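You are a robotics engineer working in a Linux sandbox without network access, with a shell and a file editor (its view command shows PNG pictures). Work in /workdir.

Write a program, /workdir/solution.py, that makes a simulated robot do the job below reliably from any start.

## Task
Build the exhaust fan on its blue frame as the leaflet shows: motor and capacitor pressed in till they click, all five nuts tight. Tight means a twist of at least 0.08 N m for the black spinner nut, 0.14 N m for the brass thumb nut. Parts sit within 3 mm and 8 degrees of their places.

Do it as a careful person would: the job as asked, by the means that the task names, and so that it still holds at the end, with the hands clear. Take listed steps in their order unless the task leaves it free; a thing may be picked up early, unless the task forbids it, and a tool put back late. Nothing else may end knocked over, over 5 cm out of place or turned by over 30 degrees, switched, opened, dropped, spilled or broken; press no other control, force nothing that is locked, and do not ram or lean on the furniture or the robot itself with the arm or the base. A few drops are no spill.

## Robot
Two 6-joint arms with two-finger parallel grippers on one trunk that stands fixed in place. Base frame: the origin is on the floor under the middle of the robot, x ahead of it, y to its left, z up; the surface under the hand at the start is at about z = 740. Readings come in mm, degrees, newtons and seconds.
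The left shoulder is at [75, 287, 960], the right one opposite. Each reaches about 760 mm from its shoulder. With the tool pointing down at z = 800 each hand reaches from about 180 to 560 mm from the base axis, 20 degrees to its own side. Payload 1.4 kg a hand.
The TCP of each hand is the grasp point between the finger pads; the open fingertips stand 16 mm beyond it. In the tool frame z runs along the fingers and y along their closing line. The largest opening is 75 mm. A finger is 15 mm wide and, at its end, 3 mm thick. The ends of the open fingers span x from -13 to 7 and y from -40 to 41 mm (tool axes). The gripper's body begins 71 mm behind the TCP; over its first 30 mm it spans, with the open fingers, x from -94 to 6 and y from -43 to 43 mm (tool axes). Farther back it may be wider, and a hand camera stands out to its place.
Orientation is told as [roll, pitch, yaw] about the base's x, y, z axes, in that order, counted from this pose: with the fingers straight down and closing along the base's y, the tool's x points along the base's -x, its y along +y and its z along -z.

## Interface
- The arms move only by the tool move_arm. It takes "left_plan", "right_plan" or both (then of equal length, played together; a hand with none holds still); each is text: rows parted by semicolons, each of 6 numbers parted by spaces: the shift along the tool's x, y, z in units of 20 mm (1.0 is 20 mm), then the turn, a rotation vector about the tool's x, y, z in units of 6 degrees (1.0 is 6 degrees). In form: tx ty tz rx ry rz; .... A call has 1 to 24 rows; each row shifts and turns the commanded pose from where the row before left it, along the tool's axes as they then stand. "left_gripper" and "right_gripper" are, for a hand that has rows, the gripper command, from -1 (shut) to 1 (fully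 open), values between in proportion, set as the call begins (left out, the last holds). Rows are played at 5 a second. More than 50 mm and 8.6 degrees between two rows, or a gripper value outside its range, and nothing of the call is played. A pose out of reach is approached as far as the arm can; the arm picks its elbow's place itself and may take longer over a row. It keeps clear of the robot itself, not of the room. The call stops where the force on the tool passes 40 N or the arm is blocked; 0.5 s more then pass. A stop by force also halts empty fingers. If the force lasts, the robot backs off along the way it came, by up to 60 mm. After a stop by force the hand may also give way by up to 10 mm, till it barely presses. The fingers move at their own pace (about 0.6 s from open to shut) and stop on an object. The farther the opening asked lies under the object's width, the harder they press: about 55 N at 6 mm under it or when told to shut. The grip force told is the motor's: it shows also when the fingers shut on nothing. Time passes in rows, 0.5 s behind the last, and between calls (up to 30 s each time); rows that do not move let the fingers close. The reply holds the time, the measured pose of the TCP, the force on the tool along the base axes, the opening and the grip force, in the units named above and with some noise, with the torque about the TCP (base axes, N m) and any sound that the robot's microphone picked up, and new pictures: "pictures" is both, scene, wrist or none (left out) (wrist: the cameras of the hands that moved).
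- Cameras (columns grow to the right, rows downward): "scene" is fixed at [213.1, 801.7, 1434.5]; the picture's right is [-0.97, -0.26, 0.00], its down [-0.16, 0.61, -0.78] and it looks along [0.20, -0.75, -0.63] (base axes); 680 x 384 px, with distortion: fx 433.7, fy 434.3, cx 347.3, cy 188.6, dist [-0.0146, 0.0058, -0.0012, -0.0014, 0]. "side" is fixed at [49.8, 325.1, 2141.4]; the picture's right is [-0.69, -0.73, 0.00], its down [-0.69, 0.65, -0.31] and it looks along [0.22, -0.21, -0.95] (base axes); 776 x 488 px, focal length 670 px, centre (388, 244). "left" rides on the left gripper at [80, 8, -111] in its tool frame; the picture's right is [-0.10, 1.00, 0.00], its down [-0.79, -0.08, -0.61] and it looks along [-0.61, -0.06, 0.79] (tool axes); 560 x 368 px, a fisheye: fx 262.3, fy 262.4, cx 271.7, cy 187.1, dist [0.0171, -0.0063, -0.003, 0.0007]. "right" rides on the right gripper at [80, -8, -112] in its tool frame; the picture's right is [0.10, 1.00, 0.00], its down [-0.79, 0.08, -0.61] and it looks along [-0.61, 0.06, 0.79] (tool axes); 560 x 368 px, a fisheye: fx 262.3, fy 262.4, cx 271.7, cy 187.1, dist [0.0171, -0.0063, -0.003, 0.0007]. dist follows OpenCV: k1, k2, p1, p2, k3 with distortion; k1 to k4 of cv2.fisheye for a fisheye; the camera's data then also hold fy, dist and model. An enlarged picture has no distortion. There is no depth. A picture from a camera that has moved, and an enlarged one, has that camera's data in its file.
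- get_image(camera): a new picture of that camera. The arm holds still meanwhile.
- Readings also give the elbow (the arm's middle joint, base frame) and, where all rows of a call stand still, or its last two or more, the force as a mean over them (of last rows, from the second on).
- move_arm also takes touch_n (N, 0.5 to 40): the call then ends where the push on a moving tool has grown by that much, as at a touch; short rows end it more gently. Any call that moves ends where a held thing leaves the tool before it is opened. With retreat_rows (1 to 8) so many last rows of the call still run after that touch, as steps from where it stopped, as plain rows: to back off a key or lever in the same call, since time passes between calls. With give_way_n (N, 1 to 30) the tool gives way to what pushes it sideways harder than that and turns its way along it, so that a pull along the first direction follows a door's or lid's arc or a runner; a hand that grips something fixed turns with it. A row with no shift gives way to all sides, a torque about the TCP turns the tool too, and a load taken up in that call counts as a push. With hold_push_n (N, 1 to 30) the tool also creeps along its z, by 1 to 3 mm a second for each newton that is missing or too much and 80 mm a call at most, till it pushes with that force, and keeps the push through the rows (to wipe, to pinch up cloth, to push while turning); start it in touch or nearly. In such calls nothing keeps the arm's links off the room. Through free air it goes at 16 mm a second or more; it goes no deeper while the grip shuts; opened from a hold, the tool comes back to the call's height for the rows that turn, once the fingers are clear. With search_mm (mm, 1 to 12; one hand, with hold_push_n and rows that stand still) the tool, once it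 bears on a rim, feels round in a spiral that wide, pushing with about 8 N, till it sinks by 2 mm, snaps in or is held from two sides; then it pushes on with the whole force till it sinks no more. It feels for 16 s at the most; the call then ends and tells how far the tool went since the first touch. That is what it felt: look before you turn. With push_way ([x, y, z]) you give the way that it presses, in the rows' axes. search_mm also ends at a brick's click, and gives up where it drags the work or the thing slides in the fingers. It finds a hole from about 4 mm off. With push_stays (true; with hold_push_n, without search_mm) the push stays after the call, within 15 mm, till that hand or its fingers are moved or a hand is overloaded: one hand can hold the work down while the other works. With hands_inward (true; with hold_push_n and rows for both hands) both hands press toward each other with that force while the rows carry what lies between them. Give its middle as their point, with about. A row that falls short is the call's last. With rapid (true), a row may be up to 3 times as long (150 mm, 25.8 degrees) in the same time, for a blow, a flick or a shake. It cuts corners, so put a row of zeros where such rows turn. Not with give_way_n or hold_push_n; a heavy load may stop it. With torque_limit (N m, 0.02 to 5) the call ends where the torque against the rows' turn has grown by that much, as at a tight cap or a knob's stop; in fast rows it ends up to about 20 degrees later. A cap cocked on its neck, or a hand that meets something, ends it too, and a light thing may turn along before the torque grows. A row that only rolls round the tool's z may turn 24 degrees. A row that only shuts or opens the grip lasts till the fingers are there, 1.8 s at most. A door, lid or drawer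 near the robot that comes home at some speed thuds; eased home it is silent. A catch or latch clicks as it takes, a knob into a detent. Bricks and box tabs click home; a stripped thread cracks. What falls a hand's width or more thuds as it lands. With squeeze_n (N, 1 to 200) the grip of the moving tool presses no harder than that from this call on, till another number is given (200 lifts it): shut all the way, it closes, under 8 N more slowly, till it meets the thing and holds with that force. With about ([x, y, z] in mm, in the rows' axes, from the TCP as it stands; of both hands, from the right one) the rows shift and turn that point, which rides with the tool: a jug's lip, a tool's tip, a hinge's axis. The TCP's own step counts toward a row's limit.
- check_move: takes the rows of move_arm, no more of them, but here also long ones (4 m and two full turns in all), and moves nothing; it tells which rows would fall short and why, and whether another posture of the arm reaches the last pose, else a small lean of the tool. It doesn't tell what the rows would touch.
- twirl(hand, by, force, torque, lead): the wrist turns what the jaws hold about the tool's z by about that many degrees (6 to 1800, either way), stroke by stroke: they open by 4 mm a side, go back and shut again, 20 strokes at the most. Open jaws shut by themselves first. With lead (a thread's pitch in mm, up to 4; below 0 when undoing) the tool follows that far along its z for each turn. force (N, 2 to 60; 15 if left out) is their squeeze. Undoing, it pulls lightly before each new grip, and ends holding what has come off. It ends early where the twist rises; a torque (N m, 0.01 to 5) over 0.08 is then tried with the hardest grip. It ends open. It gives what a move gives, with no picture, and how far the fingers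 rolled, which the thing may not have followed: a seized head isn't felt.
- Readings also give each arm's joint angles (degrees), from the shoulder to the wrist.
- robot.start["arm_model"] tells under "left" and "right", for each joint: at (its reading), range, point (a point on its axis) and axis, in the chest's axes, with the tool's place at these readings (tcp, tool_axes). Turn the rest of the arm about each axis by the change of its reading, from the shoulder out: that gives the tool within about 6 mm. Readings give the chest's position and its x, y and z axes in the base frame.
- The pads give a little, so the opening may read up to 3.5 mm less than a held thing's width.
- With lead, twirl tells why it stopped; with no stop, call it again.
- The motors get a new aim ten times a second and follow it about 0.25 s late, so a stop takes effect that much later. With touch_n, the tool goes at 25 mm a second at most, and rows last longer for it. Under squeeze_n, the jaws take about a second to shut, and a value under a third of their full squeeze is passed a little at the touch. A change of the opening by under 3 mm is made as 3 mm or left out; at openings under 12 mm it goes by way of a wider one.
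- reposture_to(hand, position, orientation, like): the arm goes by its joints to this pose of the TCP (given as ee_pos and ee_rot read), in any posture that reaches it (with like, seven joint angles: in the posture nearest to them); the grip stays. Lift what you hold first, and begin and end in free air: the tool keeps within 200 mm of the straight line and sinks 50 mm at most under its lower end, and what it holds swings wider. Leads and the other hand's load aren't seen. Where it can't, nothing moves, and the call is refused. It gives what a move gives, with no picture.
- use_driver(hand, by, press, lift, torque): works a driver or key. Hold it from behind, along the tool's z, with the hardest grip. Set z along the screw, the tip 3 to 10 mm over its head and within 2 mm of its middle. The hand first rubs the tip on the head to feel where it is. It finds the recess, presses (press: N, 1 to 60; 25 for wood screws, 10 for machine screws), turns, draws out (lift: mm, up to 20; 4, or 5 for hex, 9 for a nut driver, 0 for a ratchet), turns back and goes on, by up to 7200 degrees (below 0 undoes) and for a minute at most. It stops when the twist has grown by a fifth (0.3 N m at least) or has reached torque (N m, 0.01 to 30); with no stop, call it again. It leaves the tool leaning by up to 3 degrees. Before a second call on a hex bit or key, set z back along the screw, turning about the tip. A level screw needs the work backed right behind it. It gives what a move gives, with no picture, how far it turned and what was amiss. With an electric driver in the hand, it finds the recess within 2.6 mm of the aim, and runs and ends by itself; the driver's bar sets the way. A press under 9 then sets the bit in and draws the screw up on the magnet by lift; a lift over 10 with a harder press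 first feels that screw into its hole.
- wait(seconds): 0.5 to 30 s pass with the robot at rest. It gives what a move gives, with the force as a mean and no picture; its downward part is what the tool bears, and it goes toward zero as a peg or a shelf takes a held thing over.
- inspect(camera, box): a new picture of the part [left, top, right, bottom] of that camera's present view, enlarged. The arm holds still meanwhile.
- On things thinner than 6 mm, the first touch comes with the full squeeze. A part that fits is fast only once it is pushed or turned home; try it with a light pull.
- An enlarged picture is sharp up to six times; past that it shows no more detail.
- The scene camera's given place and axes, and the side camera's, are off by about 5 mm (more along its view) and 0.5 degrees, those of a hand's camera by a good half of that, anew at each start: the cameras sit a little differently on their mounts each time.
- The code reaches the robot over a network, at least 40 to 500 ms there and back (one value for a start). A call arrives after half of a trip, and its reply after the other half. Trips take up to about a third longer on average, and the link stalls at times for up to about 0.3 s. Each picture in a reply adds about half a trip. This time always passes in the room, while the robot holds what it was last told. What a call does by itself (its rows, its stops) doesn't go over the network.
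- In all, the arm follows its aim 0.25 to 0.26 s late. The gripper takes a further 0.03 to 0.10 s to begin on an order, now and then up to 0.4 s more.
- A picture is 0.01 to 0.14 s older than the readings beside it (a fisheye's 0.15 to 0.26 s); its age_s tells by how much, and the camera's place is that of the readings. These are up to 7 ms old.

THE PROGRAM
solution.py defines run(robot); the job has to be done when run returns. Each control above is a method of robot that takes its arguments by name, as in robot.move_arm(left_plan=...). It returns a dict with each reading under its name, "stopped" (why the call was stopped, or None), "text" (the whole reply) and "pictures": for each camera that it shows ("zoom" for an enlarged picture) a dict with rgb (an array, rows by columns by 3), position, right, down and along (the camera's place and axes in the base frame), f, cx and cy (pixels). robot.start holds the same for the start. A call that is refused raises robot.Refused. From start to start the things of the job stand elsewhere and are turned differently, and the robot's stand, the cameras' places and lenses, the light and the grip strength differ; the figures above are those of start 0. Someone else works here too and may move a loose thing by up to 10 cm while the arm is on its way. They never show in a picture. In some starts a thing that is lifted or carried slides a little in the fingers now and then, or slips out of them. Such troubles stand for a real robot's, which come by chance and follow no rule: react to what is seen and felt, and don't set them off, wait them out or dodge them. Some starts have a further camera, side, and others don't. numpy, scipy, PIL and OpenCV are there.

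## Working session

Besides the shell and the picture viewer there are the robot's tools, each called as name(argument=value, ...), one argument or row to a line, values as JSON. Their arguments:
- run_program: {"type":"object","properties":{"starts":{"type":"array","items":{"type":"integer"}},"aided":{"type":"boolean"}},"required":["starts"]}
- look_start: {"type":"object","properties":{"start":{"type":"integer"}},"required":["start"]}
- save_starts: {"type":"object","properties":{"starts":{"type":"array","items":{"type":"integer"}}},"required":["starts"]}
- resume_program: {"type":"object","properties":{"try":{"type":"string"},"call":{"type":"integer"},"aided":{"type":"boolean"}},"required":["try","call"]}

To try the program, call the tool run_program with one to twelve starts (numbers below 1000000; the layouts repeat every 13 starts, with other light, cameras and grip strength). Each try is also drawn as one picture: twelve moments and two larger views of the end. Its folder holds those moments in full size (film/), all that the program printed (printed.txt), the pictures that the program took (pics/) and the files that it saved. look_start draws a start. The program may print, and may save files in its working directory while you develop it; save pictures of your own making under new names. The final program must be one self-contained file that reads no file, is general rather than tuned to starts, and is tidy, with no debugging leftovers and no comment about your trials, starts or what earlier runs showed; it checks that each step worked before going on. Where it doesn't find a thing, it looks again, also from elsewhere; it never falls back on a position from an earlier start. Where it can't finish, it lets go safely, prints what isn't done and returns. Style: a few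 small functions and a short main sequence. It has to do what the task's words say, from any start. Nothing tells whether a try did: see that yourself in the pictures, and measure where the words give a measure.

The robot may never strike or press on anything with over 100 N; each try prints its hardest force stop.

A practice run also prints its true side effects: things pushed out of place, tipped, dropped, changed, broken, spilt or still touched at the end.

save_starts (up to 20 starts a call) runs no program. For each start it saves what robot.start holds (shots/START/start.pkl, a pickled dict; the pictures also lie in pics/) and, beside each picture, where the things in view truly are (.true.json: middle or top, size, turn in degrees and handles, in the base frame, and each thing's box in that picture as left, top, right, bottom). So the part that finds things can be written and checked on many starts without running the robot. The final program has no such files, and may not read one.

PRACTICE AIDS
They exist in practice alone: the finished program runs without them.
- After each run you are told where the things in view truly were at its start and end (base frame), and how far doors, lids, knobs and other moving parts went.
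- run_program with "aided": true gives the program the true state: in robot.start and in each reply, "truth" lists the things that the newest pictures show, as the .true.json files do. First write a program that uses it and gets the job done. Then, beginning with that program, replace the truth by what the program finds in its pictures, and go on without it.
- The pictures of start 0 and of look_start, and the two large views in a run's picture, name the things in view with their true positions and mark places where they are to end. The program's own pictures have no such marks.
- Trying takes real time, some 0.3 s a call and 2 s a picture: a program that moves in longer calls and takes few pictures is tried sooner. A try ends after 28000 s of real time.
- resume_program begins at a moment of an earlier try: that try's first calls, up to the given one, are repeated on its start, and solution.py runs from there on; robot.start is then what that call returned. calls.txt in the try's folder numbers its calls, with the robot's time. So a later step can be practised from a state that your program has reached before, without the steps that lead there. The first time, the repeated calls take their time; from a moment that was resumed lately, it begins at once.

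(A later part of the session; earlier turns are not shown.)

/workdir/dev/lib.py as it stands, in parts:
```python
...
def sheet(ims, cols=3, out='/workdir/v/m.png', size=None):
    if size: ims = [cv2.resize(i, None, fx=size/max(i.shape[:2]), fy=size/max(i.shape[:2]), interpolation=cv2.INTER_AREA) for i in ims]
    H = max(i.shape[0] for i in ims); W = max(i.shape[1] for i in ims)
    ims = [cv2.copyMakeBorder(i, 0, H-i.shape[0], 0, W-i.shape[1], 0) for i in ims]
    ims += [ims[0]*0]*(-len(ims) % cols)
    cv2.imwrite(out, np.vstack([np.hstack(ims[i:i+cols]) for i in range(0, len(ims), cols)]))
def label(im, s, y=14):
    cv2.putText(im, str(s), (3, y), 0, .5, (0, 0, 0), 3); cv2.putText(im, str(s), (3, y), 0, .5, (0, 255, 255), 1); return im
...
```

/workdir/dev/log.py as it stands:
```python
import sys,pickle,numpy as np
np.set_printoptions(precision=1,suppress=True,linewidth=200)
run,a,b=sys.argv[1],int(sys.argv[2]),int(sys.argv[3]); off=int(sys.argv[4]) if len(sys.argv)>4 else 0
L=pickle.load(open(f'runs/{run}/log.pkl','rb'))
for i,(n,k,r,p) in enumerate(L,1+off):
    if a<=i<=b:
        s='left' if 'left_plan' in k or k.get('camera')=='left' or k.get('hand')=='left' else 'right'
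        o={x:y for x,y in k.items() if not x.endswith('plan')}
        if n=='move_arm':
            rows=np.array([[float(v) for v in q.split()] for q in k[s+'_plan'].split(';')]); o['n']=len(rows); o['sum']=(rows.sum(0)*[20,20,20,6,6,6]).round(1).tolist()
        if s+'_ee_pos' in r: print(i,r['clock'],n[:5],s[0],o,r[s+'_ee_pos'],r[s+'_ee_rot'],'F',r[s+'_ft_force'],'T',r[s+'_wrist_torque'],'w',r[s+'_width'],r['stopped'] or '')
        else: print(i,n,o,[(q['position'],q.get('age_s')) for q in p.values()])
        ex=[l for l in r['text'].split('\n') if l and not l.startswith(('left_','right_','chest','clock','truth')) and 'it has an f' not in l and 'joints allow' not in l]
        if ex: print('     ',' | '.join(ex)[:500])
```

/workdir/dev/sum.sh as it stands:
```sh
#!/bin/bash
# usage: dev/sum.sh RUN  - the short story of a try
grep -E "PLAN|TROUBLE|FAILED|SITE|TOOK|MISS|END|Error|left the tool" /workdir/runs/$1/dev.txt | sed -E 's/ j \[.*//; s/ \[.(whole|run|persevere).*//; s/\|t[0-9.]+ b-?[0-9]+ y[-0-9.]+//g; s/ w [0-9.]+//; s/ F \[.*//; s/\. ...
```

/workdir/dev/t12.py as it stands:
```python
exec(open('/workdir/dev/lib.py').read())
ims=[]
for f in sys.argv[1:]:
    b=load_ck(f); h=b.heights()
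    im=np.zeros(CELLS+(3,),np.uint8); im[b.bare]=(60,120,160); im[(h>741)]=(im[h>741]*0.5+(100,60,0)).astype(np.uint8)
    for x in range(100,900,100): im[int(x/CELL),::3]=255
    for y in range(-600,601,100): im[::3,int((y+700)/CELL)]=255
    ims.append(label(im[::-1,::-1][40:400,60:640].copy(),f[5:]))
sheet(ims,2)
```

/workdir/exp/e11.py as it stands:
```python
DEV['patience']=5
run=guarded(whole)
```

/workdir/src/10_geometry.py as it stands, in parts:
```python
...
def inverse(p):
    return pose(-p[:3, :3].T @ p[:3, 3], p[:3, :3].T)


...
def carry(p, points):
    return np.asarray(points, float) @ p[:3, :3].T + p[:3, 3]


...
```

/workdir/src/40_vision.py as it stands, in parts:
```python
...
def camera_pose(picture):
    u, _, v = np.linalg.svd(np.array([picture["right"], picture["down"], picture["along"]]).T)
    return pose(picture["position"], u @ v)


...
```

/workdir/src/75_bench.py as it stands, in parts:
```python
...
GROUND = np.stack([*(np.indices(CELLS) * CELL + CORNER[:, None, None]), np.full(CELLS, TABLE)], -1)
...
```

```bash
cd /workdir
for s in 7 18; do echo == $s; dev/sum.sh 041_start$s 150; done; echo == 22; dev/sum.sh 041_start22 | grep -vE "PLAN.*final"; echo == 4; dev/sum.sh 041_start4; grep -A17 PARTS runs/041_start4/dev.txt | cut -c1-80
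```

```text
== 7
 166 #93 SITE [325 -10 740]
 166 #93 PLAN thumb nut left final [385 -12 740] -> [276 124 740] lean 0 -> 0
 212 #122 PLAN collar right final [277 -72 740] -> [436 -262 740] lean 1 -> 0
 262 #153 PLAN rotor right final [279 25 740] -> [474 -330 740] lean 0 -> 0
 307 #183 PLAN frame left final [545 60 740] -> [325 -10 740] lean 20 -> 20
 339 #204 STOPPED move_arm stopped in row 1 (left hand): the held thing left the tool; the commanded pose is now the measured one
 339 #204 TROUBLE the left arm was stopped on its way: stopped in row 1 (left hand): the held thing left the tool; the commanded pose is now the measu
 458 #259 TOOK STOCK [543 64 739] lacking []
 458 #259 SITE [325 -10 740]
 458 #259 PLAN frame left final [543 64 739] -> [325 -10 740] lean 20 -> 20
 695 #387 PLAN motor right via [619 -92 764] -> [556 -186 740] lean 40 -> 50
 747 #418 PLAN motor right final [560 -182 741] -> [322 -4 745] lean 21 -> 20
 764 #426 PLAN motor right final [559 -183 737] -> [322 -4 745] lean 15 -> 15
 819 #462 PLAN capacitor right via [607 -295 749] -> [460 0 740] lean 44 -> 45
 867 #495 PLAN capacitor left final [466 3 739] -> [322 50 745] lean 30 -> 30
 918 #530 PLAN collar right final [435 -264 740] -> [322 -5 784] lean 0 -> 0
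 970 #563 PLAN rotor right final [474 -331 740] -> [322 -2 797] lean 0 -> 0
1014 #594 PLAN spinner nut right final [459 -205 740] -> [322 -2 827] lean 0 -> 0
1176 #656 PLAN spacer left final [366 -135 748] -> [402 49 746] lean 20 -> 20
1234 #690 PLAN spacer right final [362 -193 748] -> [384 -85 744] lean 9 -> 10
1283 #723 PLAN spacer right final [362 -243 748] -> [270 66 744] lean 15 -> 15
1329 #756 PLAN spacer right final [363 -294 748] -> [253 -62 745] lean 1 -> 0
1379 #789 PLAN duct left final [293 233 740] -> [325 -6 790] lean 1 -> 0
1427 #823 PLAN guard left final [527 308 741] -> [326 -10 824] lean 9 -> 10
1475 #858 PLAN thumb nut right via [440 -71 740] -> [400 120 740] lean 15 -> 15
1529 #893 PLAN thumb nut left final [409 127 740] -> [402 45 828] lean 1 -> 0
1701 #955 PLAN thumb nut right final [272 116 740] -> [388 -74 827] lean 0 -> 0
1867 #1020 PLAN thumb nut right final [229 -219 740] -> [270 64 826] lean 0 -> 0
2037 #1088 PLAN thumb nut right final [544 -283 740] -> [255 -68 830] lean 0 -> 1
2207 #1155 END pics 264 real 3910 cpu 272
== 18
 182 #92 SITE [345 140 740]
 182 #92 PLAN rotor right final [330 130 740] -> [340 -258 740] lean 0 -> 0
 225 #120 PLAN frame left final [567 94 740] -> [345 140 740] lean 20 -> 20
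 435 #232 PLAN motor right via [635 -136 765] -> [582 -198 740] lean 42 -> 50
 492 #263 PLAN motor right final [583 -207 738] -> [335 148 745] lean 20 -> 20
 562 #304 PLAN capacitor right via [496 -21 750] -> [566 -212 750] lean 15 -> 15
 609 #333 PLAN capacitor right via [558 -213 748] -> [476 0 740] lean 44 -> 45
 664 #366 PLAN capacitor left final [480 5 741] -> [387 148 747] lean 15 -> 15
 722 #402 PLAN collar right final [488 -164 740] -> [336 145 784] lean 20 -> 20
 772 #432 PLAN rotor right final [341 -265 740] -> [334 150 798] lean 25 -> 25
 798 #449 STOPPED move_arm stopped in row 7 (right hand): the held thing left the tool; the commanded pose is now the measured one
 798 #449 TROUBLE the right arm was stopped on its way: stopped in row 7 (right hand): the held thing left the tool; the commanded pose is now the mea
 865 #489 TOOK STOCK [334 150 740] lacking []
 865 #489 PLAN rotor right final [351 -307 740] -> [334 149 796] lean 25 -> 25
 913 #520 PLAN spinner nut right via [496 -76 740] -> [468 8 740] lean 0 -> 0
 959 #552 PLAN spinner nut left final [467 11 740] -> [337 148 827] lean 0 -> 0
1137 #620 PLAN spacer right final [391 15 748] -> [408 77 744] lean 25 -> 25
1194 #654 PLAN spacer left final [394 -34 748] -> [410 212 745] lean 10 -> 10
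1252 #689 PLAN spacer right final [398 -85 748] -> [276 80 744] lean 15 -> 15
1303 #719 PLAN spacer left final [403 -135 748] -> [277 214 747] lean 25 -> 25
1363 #753 PLAN duct left final [368 332 740] -> [343 145 790] lean 0 -> 0
1371 #757 TROUBLE the duct is not where it was
1426 #788 TOOK STOCK [342 148 740] lacking []
1426 #788 PLAN duct left final [327 381 740] -> [342 148 791] lean 0 -> 0
1482 #823 PLAN guard left final [570 337 741] -> [342 144 823] lean 14 -> 15
1531 #856 PLAN thumb nut left final [311 28 748] -> [409 78 828] lean 0 -> 0
1693 #920 PLAN thumb nut left final [304 -45 748] -> [411 208 828] lean 1 -> 0
1860 #983 PLAN thumb nut right final [489 -240 740] -> [280 79 826] lean 0 -> 0
2043 #1052 PLAN thumb nut right via [514 -303 740] -> [466 26 740] lean 5 -> 5
2090 #1084 PLAN thumb nut left final [466 26 742] -> [273 210 828] lean 0 -> 0
2269 #1155 END pics 255 real 3911 cpu 225
== 22
 156 #97 SITE [315 90 740]
 377 #238 PLAN motor left via [607 -78 764] -> [478 254 740] lean 50 -> 40
 484 #310 PLAN capacitor right via [529 -100 750] -> [538 -135 750] lean 15 -> 15
 529 #343 PLAN capacitor left via [542 -140 748] -> [456 34 740] lean 46 -> 45
 580 #377 PLAN capacitor left via [454 32 781] -> [456 54 750] lean 40 -> 50
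1338 #836   LOWER MISS rel [-3  0.  13] [-0  0  0]
1346 #842   LOWER MISS rel [-2 -0 12] [-0  0  0]
1789 #1012 END pics 223 real 3426 cpu 203
== 4
 220 #100 SITE [340 -20 740]
ValueError: min() iterable argument is empty
 220 #100 END pics 52 real 283 cpu 93
 220.2 #100 PARTS lacking [] 
      frame [514.5 -23.8 740.0|t0.0 b0 y-89.3] 
      duct [376.8 170.4 740.7|t0.7 b-40 y87.3] 
      collar [269.2 -217.4 740.0|t0.1 b173 y0.0] 
      rotor [322.6 -6.1 740.4|t0.4 b-64 y0.0] 
      thumb nut [498.1 -344.4 740.0|t0.2 b-43 y-0.0] 
      thumb nut [560.6 -273.0 740.0|t0.1 b-75 y0.0] 
      spacer [417.1 -328.4 748.1|t0.6 b1 y-0.1] 
      guard [591.5 189.6 740.8|t0.5 b-98 y0.6] 
      spinner nut [628.1 -155.8 740.0|t0.1 b58 y-0.0] 
      spacer [416.1 -278.7 748.0|t0.4 b51 y-0.0] 
      motor [548.4 -149.4 765.0|t90.2 b-130 y-40.6] 
      spacer [415.1 -228.5 748.0|t0.3 b47 y0.0] 
      thumb nut [295.5 -168.3 751.3|t89.8 b-176 y-130.3] 
      capacitor [699.1 -296.4 750.1|t89.9 b125 y48.5] 
      spacer [413.5 -178.6 748.0|t0.2 b58 y-0.0] 
      thumb nut [446.2 -275.9 745.1|t51.2 b3 y-0.1] 
      board [369.1 -254.6 738.7|t0.1 b10 y1.8]
```

```bash
cd /workdir && python3 dev/t12.py runs/041_start4/ck_*_j2.pkl runs/041_start7/ck_*_j2.pkl runs/041_start18/ck_*_j2.pkl runs/041_start22/ck_*_j2.pkl
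```

```text
(no output)
```

View /workdir/v/m.png

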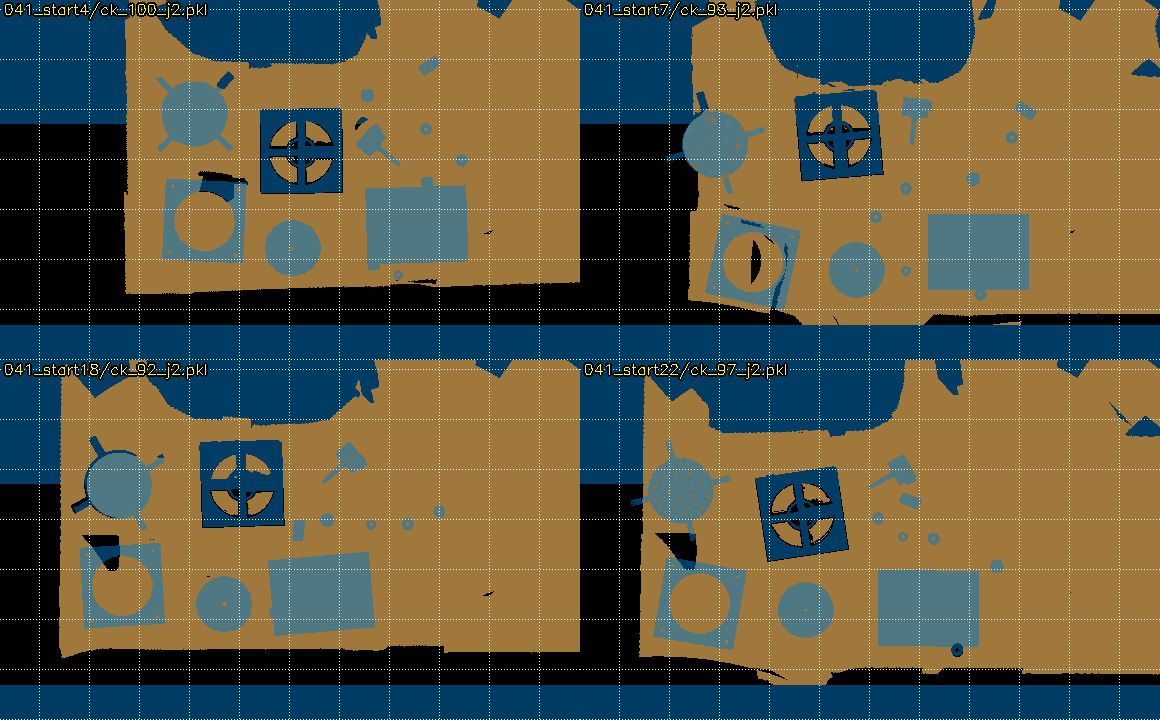

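```bash
cd /workdir && cat > dev/t17.py <<'EOF'
exec(open('/workdir/dev/lib.py').read())
ims=[]
G=GROUND[75:425,50:650].reshape(-1,3)
for s in range(13):
    best=None
    for t in (s,s+13,s+26,s+39):
        st=pickle.load(open(f'/workdir/shots/{t}/start.pkl','rb'))['pictures']
        for n in ('scene',):
            p=st[n]; sc=-p['position'][1]
            if best is None or sc>best[0]: best=(sc,p)
    p=best[1]; cam=camera_pose(p); q=carry(inverse(cam),G)
    K=np.array([[p['f'],0,p['cx']],[0,p.get('fy',p['f']),p['cy']],[0,0,1]])
    u=cv2.projectPoints(q,np.zeros(3),np.zeros(3),K,np.array(p.get('dist',[0]*5),float))[0].reshape(350,600,2).astype(np.float32)
    im=cv2.remap(p['rgb'][...,::-1],u[...,0],u[...,1],cv2.INTER_LINEAR); im=(255*(im/255.)**.7).astype(np.uint8)
    for y in (-450,-330,0,330): im[::4,int((y+600)/2)]=255
    ims.append(label(im[::-1,::-1].copy(),s))
sheet(ims,4,size=400)
EOF
python3 dev/t17.py
```

```text
(no output)
```

View /workdir/v/m.png

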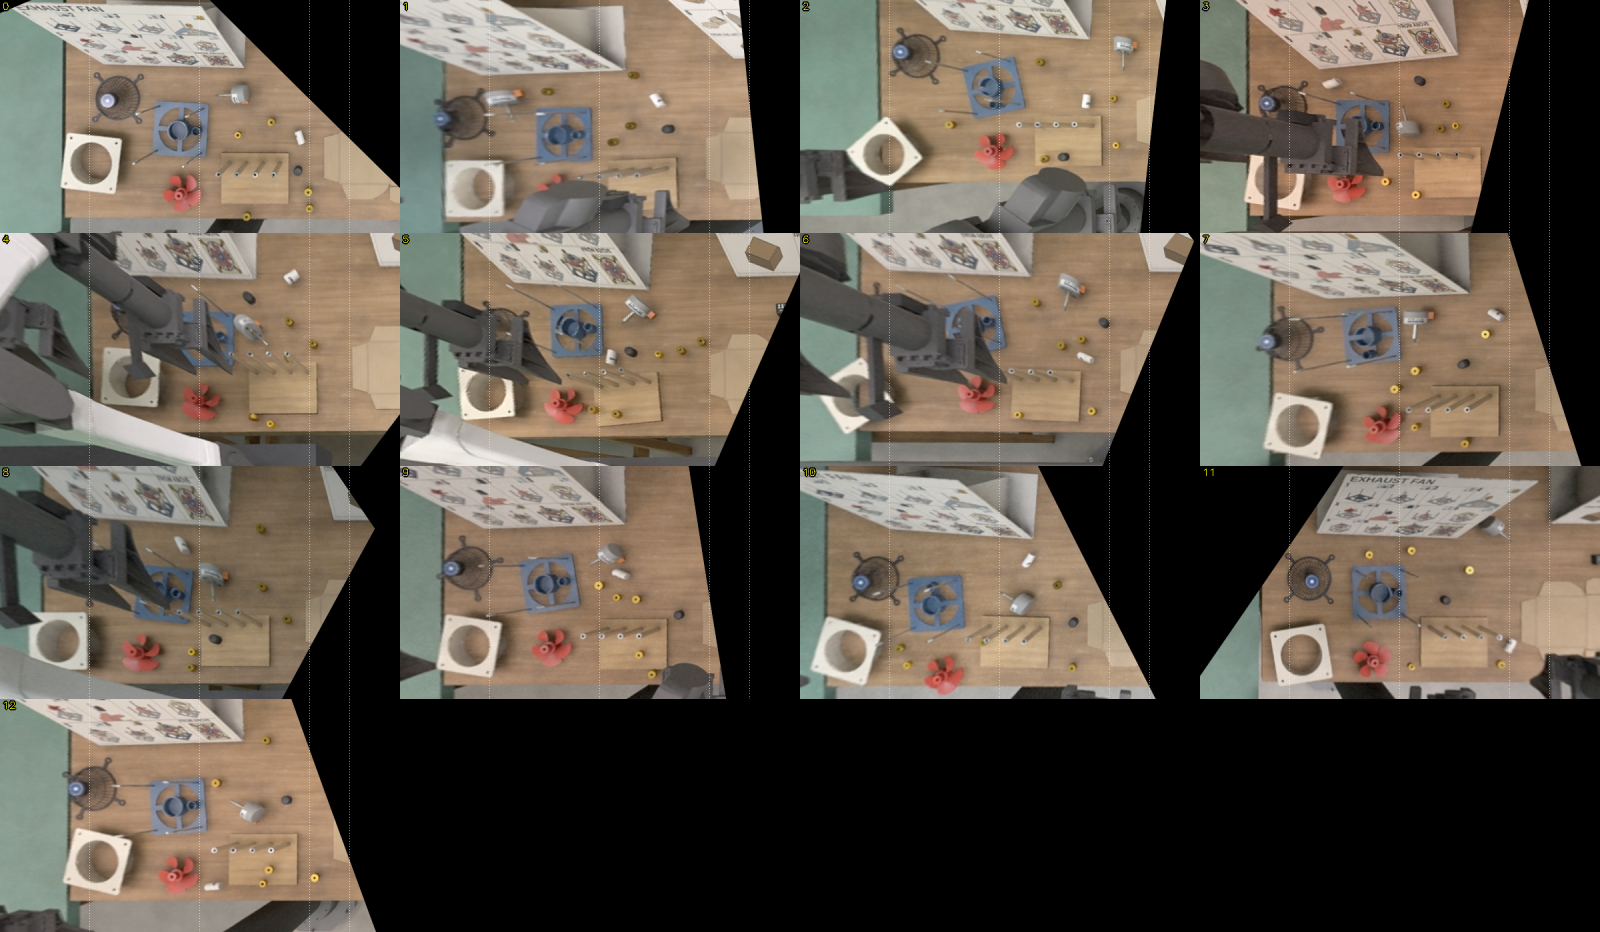

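```bash
cd /workdir && python3 dev/log.py 041_start7 199 206 0 | cut -c1-230; python3 dev/log.py 041_start18 445 450 0 | cut -c1-230; grep -nE "#(3[4-9][0-9]|4[0-2][0-9]) " runs/041_start22/dev.txt | grep -E "examine|PLAN|SET|load share|picked" | sed -E 's/ j \[.*//' | cut -c1-170
```

```text
199 332.6 move_ l {'n': 1, 'sum': [1.3, -0.8, 2.2, 0.0, 0.2, 0.1]} [544.3, 66.3, 767.8] [2.4, -20.7, -17.9] F [-5.2, 3.4, 2.1] T [0.03, 0.09, -0.08] w 67.6 
200 333.5 move_ l {'n': 1, 'sum': [0.7, -0.4, 1.0, 0.1, 0.1, 0.1]} [544.3, 66.4, 766.4] [2.3, -20.6, -17.9] F [0.3, 0.0, 2.1] T [0.04, 0.06, -0.03] w 67.6 
201 335.2 move_ l {'left_gripper': -1.0, 'n': 1, 'sum': [0.0, 0.0, 0.0, 0.0, 0.0, 0.0]} [544.4, 65.7, 766.3] [2.2, -20.6, -17.8] F [-1.8, 1.2, 3.5] T [-0.23, 0.01, -0.14] w 58.3 
202 336.1 move_ l {'n': 1, 'sum': [0.0, 0.0, 0.0, 0.0, 0.0, 0.0]} [544.4, 65.7, 766.3] [2.2, -20.6, -17.8] F [-2.4, 1.1, 2.5] T [-0.14, 0.01, -0.07] w 58.3 
203 338.0 move_ l {'n': 6, 'sum': [-13.7, 1.5, -37.6, -0.0, 0.0, -0.0]} [544.0, 65.9, 801.3] [2.3, -20.3, -17.9] F [10.0, -4.5, -1.2] T [0.0, 0.05, -0.04] w 58.9 
204 339.2 move_ l {'n': 24, 'sum': [21.3, -217.0, -35.7, 29.7, -2.6, 91.0]} [543.9, 66.1, 802.7] [2.3, -20.2, -17.9] F [5.1, -2.7, 1.1] T [0.0, 0.04, -0.02] w 0.0 stopped in row 1 (left hand): the held thing left the tool; the com
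      stopped in row 1 (left hand): the held thing left the tool; the commanded pose is now the measured one
205 340.4 wait r {'seconds': 0.5} [259.8, -427.3, 994.1] [0.5, -2.0, -39.3] F [-0.1, -0.1, 0.1] T [-0.01, -0.02, -0.01] w 35.1 
206 341.7 move_ l {'left_gripper': 0.794392523364486, 'n': 1, 'sum': [0.0, 0.0, 0.0, 0.0, 0.0, 0.0]} [542.7, 66.7, 801.7] [2.3, -20.0, -17.9] F [7.0, -3.0, -0.3] T [0.02, 0.07, -0.02] w 67.6 
445 791.6 move_ r {'n': 1, 'sum': [0.5, -0.4, 0.7, 0.1, 0.1, 0.1]} [351.1, -260.5, 781.0] [-2.3, -27.3, 42.1] F [-1.6, 1.2, 3.1] T [-0.06, 0.1, -0.03] w 34.7 
446 792.8 move_ r {'right_gripper': -1.0, 'n': 1, 'sum': [0.0, 0.0, 0.0, 0.0, 0.0, 0.0]} [351.4, -260.5, 781.0] [-2.5, -27.5, 42.1] F [2.1, 0.6, 3.6] T [-0.15, 0.13, 0.0] w 21.2 
447 793.9 move_ r {'n': 1, 'sum': [0.0, 0.0, 0.0, 0.0, 0.0, 0.0]} [351.5, -260.5, 781.0] [-2.5, -27.5, 42.1] F [2.1, 0.6, 2.3] T [-0.13, 0.11, -0.02] w 21.2 
448 795.9 move_ r {'n': 6, 'sum': [-18.3, -0.4, -35.7, 0.0, -0.0, -0.0]} [353.2, -259.8, 819.3] [-2.6, -27.7, 42.2] F [0.5, 0.7, -5.8] T [-0.01, -0.08, 0.04] w 21.2 
449 798.7 move_ r {'n': 24, 'sum': [-393.9, 204.1, 87.5, -21.5, -1.0, -42.3]} [359.9, -245.2, 939.3] [-2.2, -27.5, 44.0] F [-0.9, -0.5, -0.3] T [0.03, 0.02, -0.02] w 0.0 stopped in row 7 (right hand): the held thing left the tool;
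      heard: thud | stopped in row 7 (right hand): the held thing left the tool; the commanded pose is now the measured one
450 800.0 wait r {'seconds': 0.5} [359.9, -245.2, 939.3] [-2.2, -27.6, 44.0] F [0.1, -0.4, -0.4] T [0.01, 0.01, 0.03] w 0.0 
201: 529.2 #343   examine capacitor mark 0.77 [542.2 -140.2 748.9|t90.8 b120 y-38.7] moved [ 4.2 -4.9 -1.2 -0.8 -0.6  0.4]
202: 529.2 #343   SET DOWN capacitor [542.2 -140.2 748.9|t90.8 b120 y-38.7] off [ 4.2 -4.9 -1.1 -0.8 -0.6  0.4]
203: 529.2 #343 PLAN capacitor left via [542.2 -140.2 748.9|t90.8 b120 y-38.7] -> [456.0 34.0 740.0|t0.0 b0 y-110.0] w 20.3 lean 46 -> 45
204: 550.1 #351   examine capacitor mark 0.76 [543.6 -142.4 754.3|t90.7 b120 y-27.4] moved [ 1.4 -2.1  3.7  0.2 -0.1 -0.2]
205: 553.4 #355   examine capacitor mark 0.66 [541.5 -141.8 751.9|t90.4 b120 y-10.9] moved [-2.1  0.6  1.3  0.3  0.2 -0.1]
207: 561.4 #363   picked capacitor width 18.5 force [ 5.2 -3.2 -3.8] held [-21.37   0.    33.55] nominal [-21.21   0.    33.51]
208: 570.3 #367   load share 0.79 held [-21.38   0.18  33.84] [  68.81   -0.1  -165.73] width 18.5
211: 580.2 #377   examine capacitor mark 0.67 [454.9 32.4 781.9|t179.5 b170 y-109.8] moved [  -1.1   -1.6   41.9  -61.1 -168.8    0.1]
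212: 580.2 #377   SET DOWN capacitor [454.9 32.4 781.9|t179.5 b170 y-109.8] off [  -1.1   -1.6   41.9  -61.1 -168.8    0.1]
213: 580.2 #377 PLAN capacitor left via [454.9 32.4 781.9|t179.5 b170 y-109.8] -> [456.0 54.0 750.2|t90.0 b-90 y-90.0] w 20.3 lean 40 -> 50
214: 589.7 #382   examine capacitor mark 0.56 [454.3 32.6 741.6|t0.6 b-10 y-109.8] moved [  -0.7    0.2  -38.5  -61.  -169.3    0.3]
215: 589.7 #382 PLAN capacitor left final [454.3 32.6 741.6|t0.6 b-10 y-109.8] -> [370.8 93.1 745.3|t0.1 b-11 y140.9] w 20.3 lean 14 -> 15
216: 597.7 #386   examine capacitor mark 0.68 [454.0 33.4 741.0|t0.4 b2 y-109.7] moved [-0.3  0.8  0.9 -0.1 -0.1  0.1]
217: 601.2 #390   examine capacitor mark 0.71 [453.9 33.5 740.9|t0.4 b6 y-109.7] moved [-0.1  0.1  0.9 -0.  -0.   0. ]
219: 608.6 #397   picked capacitor width 19.0 force [-2.1  1.1 -3. ] held [ 8.77  0.   37.35] nominal [ 7.76  0.   38.28]
220: 615.8 #402   load share 0.71 held [ 8.17  0.24 38.01] [12.56 10.72 99.34] width 18.8
224: 621.0 #407   load share 0.74 held [ 8.16  0.25 38.08] [12.53 10.76 99.35] width 18.8
234: 632.1 #416 PLAN collar right final [465.9 -66.6 740.0|t0.1 b-172 y-0.0] -> [318.9 91.7 784.6|t0.4 b55 y10.8] w 17.7 lean 0 -> 0
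235: 646.1 #422   examine collar mark 0.85 [460.5 -69.0 738.1|t0.6 b74 y0.1] moved [-5.4 -2.3 -1.9 -0.6  0.2  0.1]
236: 650.7 #428   examine collar mark 0.84 [460.3 -68.1 738.3|t0.5 b79 y0.2] moved [-0.2  0.8 -1.7  0.  -0.1  0.1]
```

```bash
cd /workdir && grep -hE "SEAT|PRESSED" runs/041_start{7,18,22}/dev.txt | awk '{ if ($3=="SEAT") printf "%s/%s ", $5, $8; }' ; echo; grep -h "SET DOWN" runs/041_start{7,18,22}/dev.txt | sed -E 's/\[[^]]*\] off//' | cut -c1-80; grep -hE "sweep.*(STOP|v2)" runs/041_start{7,18,22}/dev.txt | cut -c14-90; grep -nE "#(8[23][0-9]|84[0-9]) " runs/041_start22/dev.txt | grep -E "RAN|LOWER|share|rehearse|PLAN"| cut -c1-170
```

```text
0.77/0. 0.63/0.5 0.97/-0.7 0.80/-0.4 0.88/-0. 0.81/-0. 0.87/1.3 0.86/0.1 0.87/0.1 0.99/-0. 0.81/-0.3 0.96/-0.2 0.86/0.1 0.90/0.2 0.92/0.6 0.82/0.3 0.67/0.2 0.95/-0.1 0.87/-0.1 0.86/-0. 0.91/0.1 0.85/-0.1 0.79/-0. 0.87/0.3 0.99/0.6 0.77/0.2 0.79/0.9 0.76/0.1 0.85/-0.5 0.86/0.1 0.75/-0.1 0.63/0.7 0.95/0.1 0.87/-0.3 0.89/-0. 0.81/0.2 0.88/-0. 0.84/0.6 0.78/1.3 1.00/-0.1 0.80/-0.2 0.81/-0.6 0.92/-0.3 0.83/-0. 0.89/-0.1 
 212.7 #122   SET DOWN thumb nut  [ 0.9 -1.5  2.4 -0.1  0.1 -0. ]
 262.6 #153   SET DOWN collar  [-1.7  2.  -0.9 -0.4  0.2  0.1]
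 307.6 #183   SET DOWN rotor  [-0.3 -0.3 -2.3 -0.5 -0.1 -0. ]
 505.2 #293   SET DOWN frame  [-1.7  2.6  1.7 -0.3  0.1 -0.2]
 747.6 #418   SET DOWN motor  [  4.8   3.3   1.7  -0.3   1.4 179.8]
 867.4 #495   SET DOWN capacitor  [ 6.2  3.1 -0.5 -0.2 -0.  -0. ]
1529.7 #893   SET DOWN thumb nut  [ 9.3  7.4 -0.   0.4  0.5  0.6]
 225.0 #120   SET DOWN rotor  [ 1.1 -0.5 -0.3 -0.2  0.1  0. ]
 281.7 #154   SET DOWN frame  [-8.1  5.5  0.6  0.2 -0.1 -2.2]
 492.8 #263   SET DOWN motor  [ 1.7 -9.6 -1.3 -0.1 -0.4  0.9]
 609.5 #333   SET DOWN capacitor  [-7.6 -0.6 -1.3 -0.5  0.4 -0.2]
 664.8 #366   SET DOWN capacitor  [ 4.   5.1  1.   0.  -0.  -0. ]
 959.5 #552   SET DOWN spinner nut  [-0.2  3.9 -0.  -0.1 -0.3  0. ]
2090.7 #1084   SET DOWN thumb nut  [ 0.6  0.8  2.  -0.3  0.   0. ]
 192.6 #125   SET DOWN rotor  [ 2.5 -1.  -1.9 -0.7  0.2  0.1]
 230.1 #154   SET DOWN frame  [ 4.3  0.2  0.8 -0.2  0.2  0.7]
 431.6 #271   SET DOWN motor  [ 1.7 -1.5 -0.4  0.2  0.1 -0. ]
 529.2 #343   SET DOWN capacitor  [ 4.2 -4.9 -1.1 -0.8 -0.6  0.4]
 580.2 #377   SET DOWN capacitor  [  -1.1   -1.6   41.9  -61.1 -168.8    0.1]
   sweep -108->99 v7 [ 1.6 -0.7 -2. ] Tz -0.22 w 24.6 STOP 
   sweep -110->-109 v2 [ 2.1 -0.2  3.1] Tz 0.41 w 24.6  
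   sweep -109->100 v7 [3.3 5.4 0.1] Tz -0.33 w 21.2 STOP 
   sweep -110->-110 v2 [4.8 1.2 2.6] Tz 0.34 w 21.2  
    sweep -110->106 v7 [-0.4 -0.5 -2.5] Tz -0.33 w 21.8 STOP 
    sweep -110->-109 v2 [0.4 0.2 1.5] Tz 0.39 w 21.2  
    sweep -109->84 v7 [ 3.8  4.6 -0.1] Tz -0.35 w 21.2 STOP 
    sweep -110->-109 v2 [ 5.2 -0.5  3.3] Tz 0.32 w 21.8  
    sweep -106->-105 v2 [ 4.9 -0.1  3.8] Tz 0.26 w 21.8  
    sweep -102->-101 v2 [4.5 0.2 3.8] Tz 0.22 w 21.5  
    sweep -98->-97 v2 [4.2 0.3 3.7] Tz 0.27 w 21.5  
    sweep -94->-94 v2 [4.1 0.1 3.6] Tz 0.39 w 21.5  
    sweep -109->-73 v7 [ 0.9  0.1 -1.2] Tz -0.27 w 21.2 STOP 
    sweep -110->-109 v2 [ 0.2 -0.2  0.7] Tz 0.27 w 21.5  
    sweep -106->-105 v2 [ 0.2 -0.6  0.7] Tz 0.2 w 21.5  
    sweep -102->-102 v2 [ 0.4 -0.3  0.8] Tz 0.29 w 21.2  
    sweep -98->-97 v2 [0.7 0.3 0.6] Tz 0.32 w 21.2  
    sweep -94->-94 v2 [-0.1  0.2  0.3] Tz 0.37 w 21.2  
   sweep -108->-30 v7 [-1.3  2.8  1.1] Tz -0.18 w 24.3 STOP 
   sweep -110->-110 v2 [ 0.6 -1.6  2.4] Tz 0.61 w 24.8  
   sweep -108->-99 v7 [ 2.4  0.6 -0.4] Tz -0.21 w 21.8 STOP 
   sweep -110->-110 v2 [ 2.7 -0.5  1.8] Tz 0.29 w 21.4  
   sweep -106->-106 v2 [ 2.7 -0.5  1.6] Tz 0.38 w 21.4  
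   sweep -110->64 v7 [2.7 3.7 0.1] Tz -0.25 w 21.4 STOP 
   sweep -110->-110 v2 [ 3.4 -0.8  1.5] Tz 0.47 w 21.8  
    sweep -107->61 v7 [-1.   2.4 -0.8] Tz -0.23 w 21.2 STOP 
    sweep -110->-109 v2 [1.3 0.8 1.4] Tz 0.39 w 21.6  
    sweep -111->-10 v7 [-1.6  4.   0.8] Tz -0.14 w 21.8 STOP 
    sweep -110->-108 v2 [ 0.2 -0.9  1.6] Tz 0.31 w 21.2  
    sweep -106->-105 v2 [-0.1 -1.   1.4] Tz 0.41 w 21.2  
   sweep -109->87 v7 [ 5.   2.9 -3.3] Tz -0.2 w 24.6 STOP 
   sweep -110->-110 v2 [6.  0.7 3. ] Tz 0.52 w 24.6  
   sweep -108->93 v7 [ 0.2 -0.4 -2. ] Tz -0.18 w 21.3 STOP 
   sweep -110->-109 v2 [1.7 0.6 0.4] Tz 0.34 w 21.3  
   sweep -108->103 v7 [9.5 8.4 1.4] Tz -0.19 w 21.6 STOP 
   sweep -110->-110 v2 [6.6 0.8 2.2] Tz 0.3 w 21.3  
   sweep -106->-106 v2 [7.3 1.  2.1] Tz 0.28 w 21.3  
   sweep -102->-102 v2 [7.4 0.9 2.1] Tz 0.37 w 21.3  
   sweep -110->75 v7 [ 1.7  6.3 -2.1] Tz -0.23 w 21.3 STOP 
   sweep -110->-108 v2 [3.7 0.8 1.6] Tz 0.24 w 21.3  
   sweep -106->-105 v2 [3.4 0.2 1.7] Tz 0.38 w 21.3  
    sweep -108->-2 v7 [-4.5  3.3  0.7] Tz -0.18 w 21.3 STOP 
    sweep -110->-108 v2 [-0.2  0.   1.4] Tz 0.35 w 21.8  
445:1328.8 #830   load share 0.75 held [-0.49  0.22 20.17] [ 0.04  0.3  40.45] width 21.3
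446:1328.8 #830   frame share 0.91 moved [ 1.2 -1.   0.7 -0.  -0.4 -0.7] [325.9 97.6 740.5|t0.4 b46 y-9.1] [([322.0, 104.0, 791.0], -8.0, 0)]
447:1331.2 #831   rehearse off [-1.2 -0.9 -2.4 -0.3  0.5 -0.9] trail [ 0.86  0.97 -0.99 -0.07 -0.15  0.03]
448:1333.0 #832   rehearse off [-0.1 -0.2  0.8 -0.5  0.  -0.2] trail [ 0.69  1.31 -1.2   0.05  0.32 -0.38]
449:1334.1 #835   load share 0.68 held [-0.43  0.21 20.06] [ 0.12  0.28 40.45] width 21.3
450:1334.1 #835   frame share 0.92 moved [-0.2 -0.4  0.1  0.1 -0.2 -0.3] [325.7 97.2 740.6|t0.2 b65 y-9.4] [([322.0, 104.0, 791.0], -8.0, 0)]
451:1338.0 #836   RAN IN thumb nut entry 13.1 rel [-3.7  0.  13.2] [-0.2  0.7  0.4] F [ 2.  -2.7 14.4] strain [ 2.6  1.9 -9.2] w 21.3
452:1338.0 #836   LOWER MISS rel [-3.7  0.  13.2] [-0.2  0.7  0.4] F [ 2.  -2.7 14.4] strain [ 2.6  1.9 -9.2] w 21.3 
453:1341.4 #838   rehearse off [ 0.7  0.9 -0.6  0.  -0.1  0.2] trail [ 0.64  1.13 -1.23  0.25 -0.   -0.1 ]
454:1342.5 #841   load share 0.68 held [-0.44  0.21 20.07] [ 0.17  0.25 40.45] width 21.3
455:1342.5 #841   frame share 0.90 moved [ 1.7 -0.   0.3 -0.  -0.2  0.2] [327.4 97.2 740.9|t0.2 b133 y-9.2] [([322.0, 104.0, 791.0], -8.0, 0)]
456:1346.3 #842   RAN IN thumb nut entry 13.1 rel [-2.7 -0.7 12.5] [-0.2  0.7  0.4] F [ 2.3 -2.5 12.9] strain [ 3.6  1.5 -8.3] w 21.3
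457:1346.3 #842   LOWER MISS rel [-2.7 -0.7 12.5] [-0.2  0.7  0.4] F [ 2.3 -2.5 12.9] strain [ 3.6  1.5 -8.3] w 21.3 
458:1349.7 #844   rehearse off [ 1.5 -0.2  0.5  0.  -0.2  0.2] trail [ 0.68  0.97 -0.79  0.05 -0.05  0.04]
459:1350.8 #847   load share 0.68 held [-0.38  0.2  19.94] [ 0.2   0.21 40.45] width 21.3
460:1350.8 #847   frame share 0.85 moved [-1.1  1.  -0.1  0.1  0.1  0. ] [326.4 98.2 740.8|t0.1 b164 y-9.2] [([322.0, 104.0, 791.0], -8.0, 0)]
461:1354.6 #848   RAN IN thumb nut entry 13.1 rel [-0.3 -0.4  7. ] [-0.1 -0.1  0.1] F [ 1.2 -0.5 -0.3] strain [ 4.9  3.4 -2.9] w 21.3
462:1354.6 #848   LOWER in rel [-0.3 -0.4  7. ] [-0.1 -0.1  0.1] F [ 1.2 -0.5 -0.3] strain [ 4.9  3.4 -2.9] w 21.3 
```

```bash
cd /workdir && ls && wc -l src/*.py && cat dev/build.sh
```

```text
__pycache__
dev
exp
pics
runs
shots
solution.py
src
start0
v
  116 src/10_geometry.py
  131 src/20_solids.py
  168 src/30_parts.py
  203 src/40_vision.py
   95 src/45_recognise.py
  208 src/50_hand.py
   61 src/60_travel.py
   95 src/70_calibrate.py
   88 src/75_bench.py
  177 src/78_plan.py
  151 src/80_survey.py
  180 src/82_handle.py
  154 src/86_install.py
   71 src/88_screw.py
  137 src/90_main.py
 2035 total
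#!/bin/bash
# usage: dev/build.sh [experiment.py [checkpoint.pkl]]   (no argument: the plain final file)
cd /workdir
if [ -z "$1" ]; then cat src/*.py > solution.py; else cat src/*.py dev/hooks.py "$1" > solution.py; fi
if [ -n "$2" ]; then python3 -c "
import base64,zlib,sys
print('CK=%r'%base64.b85encode(zlib.compress(open(sys.argv[1],'rb').read())))" "$2" >> solution.py; fi
python3 -m py_compile solution.py && wc -l solution.py
```

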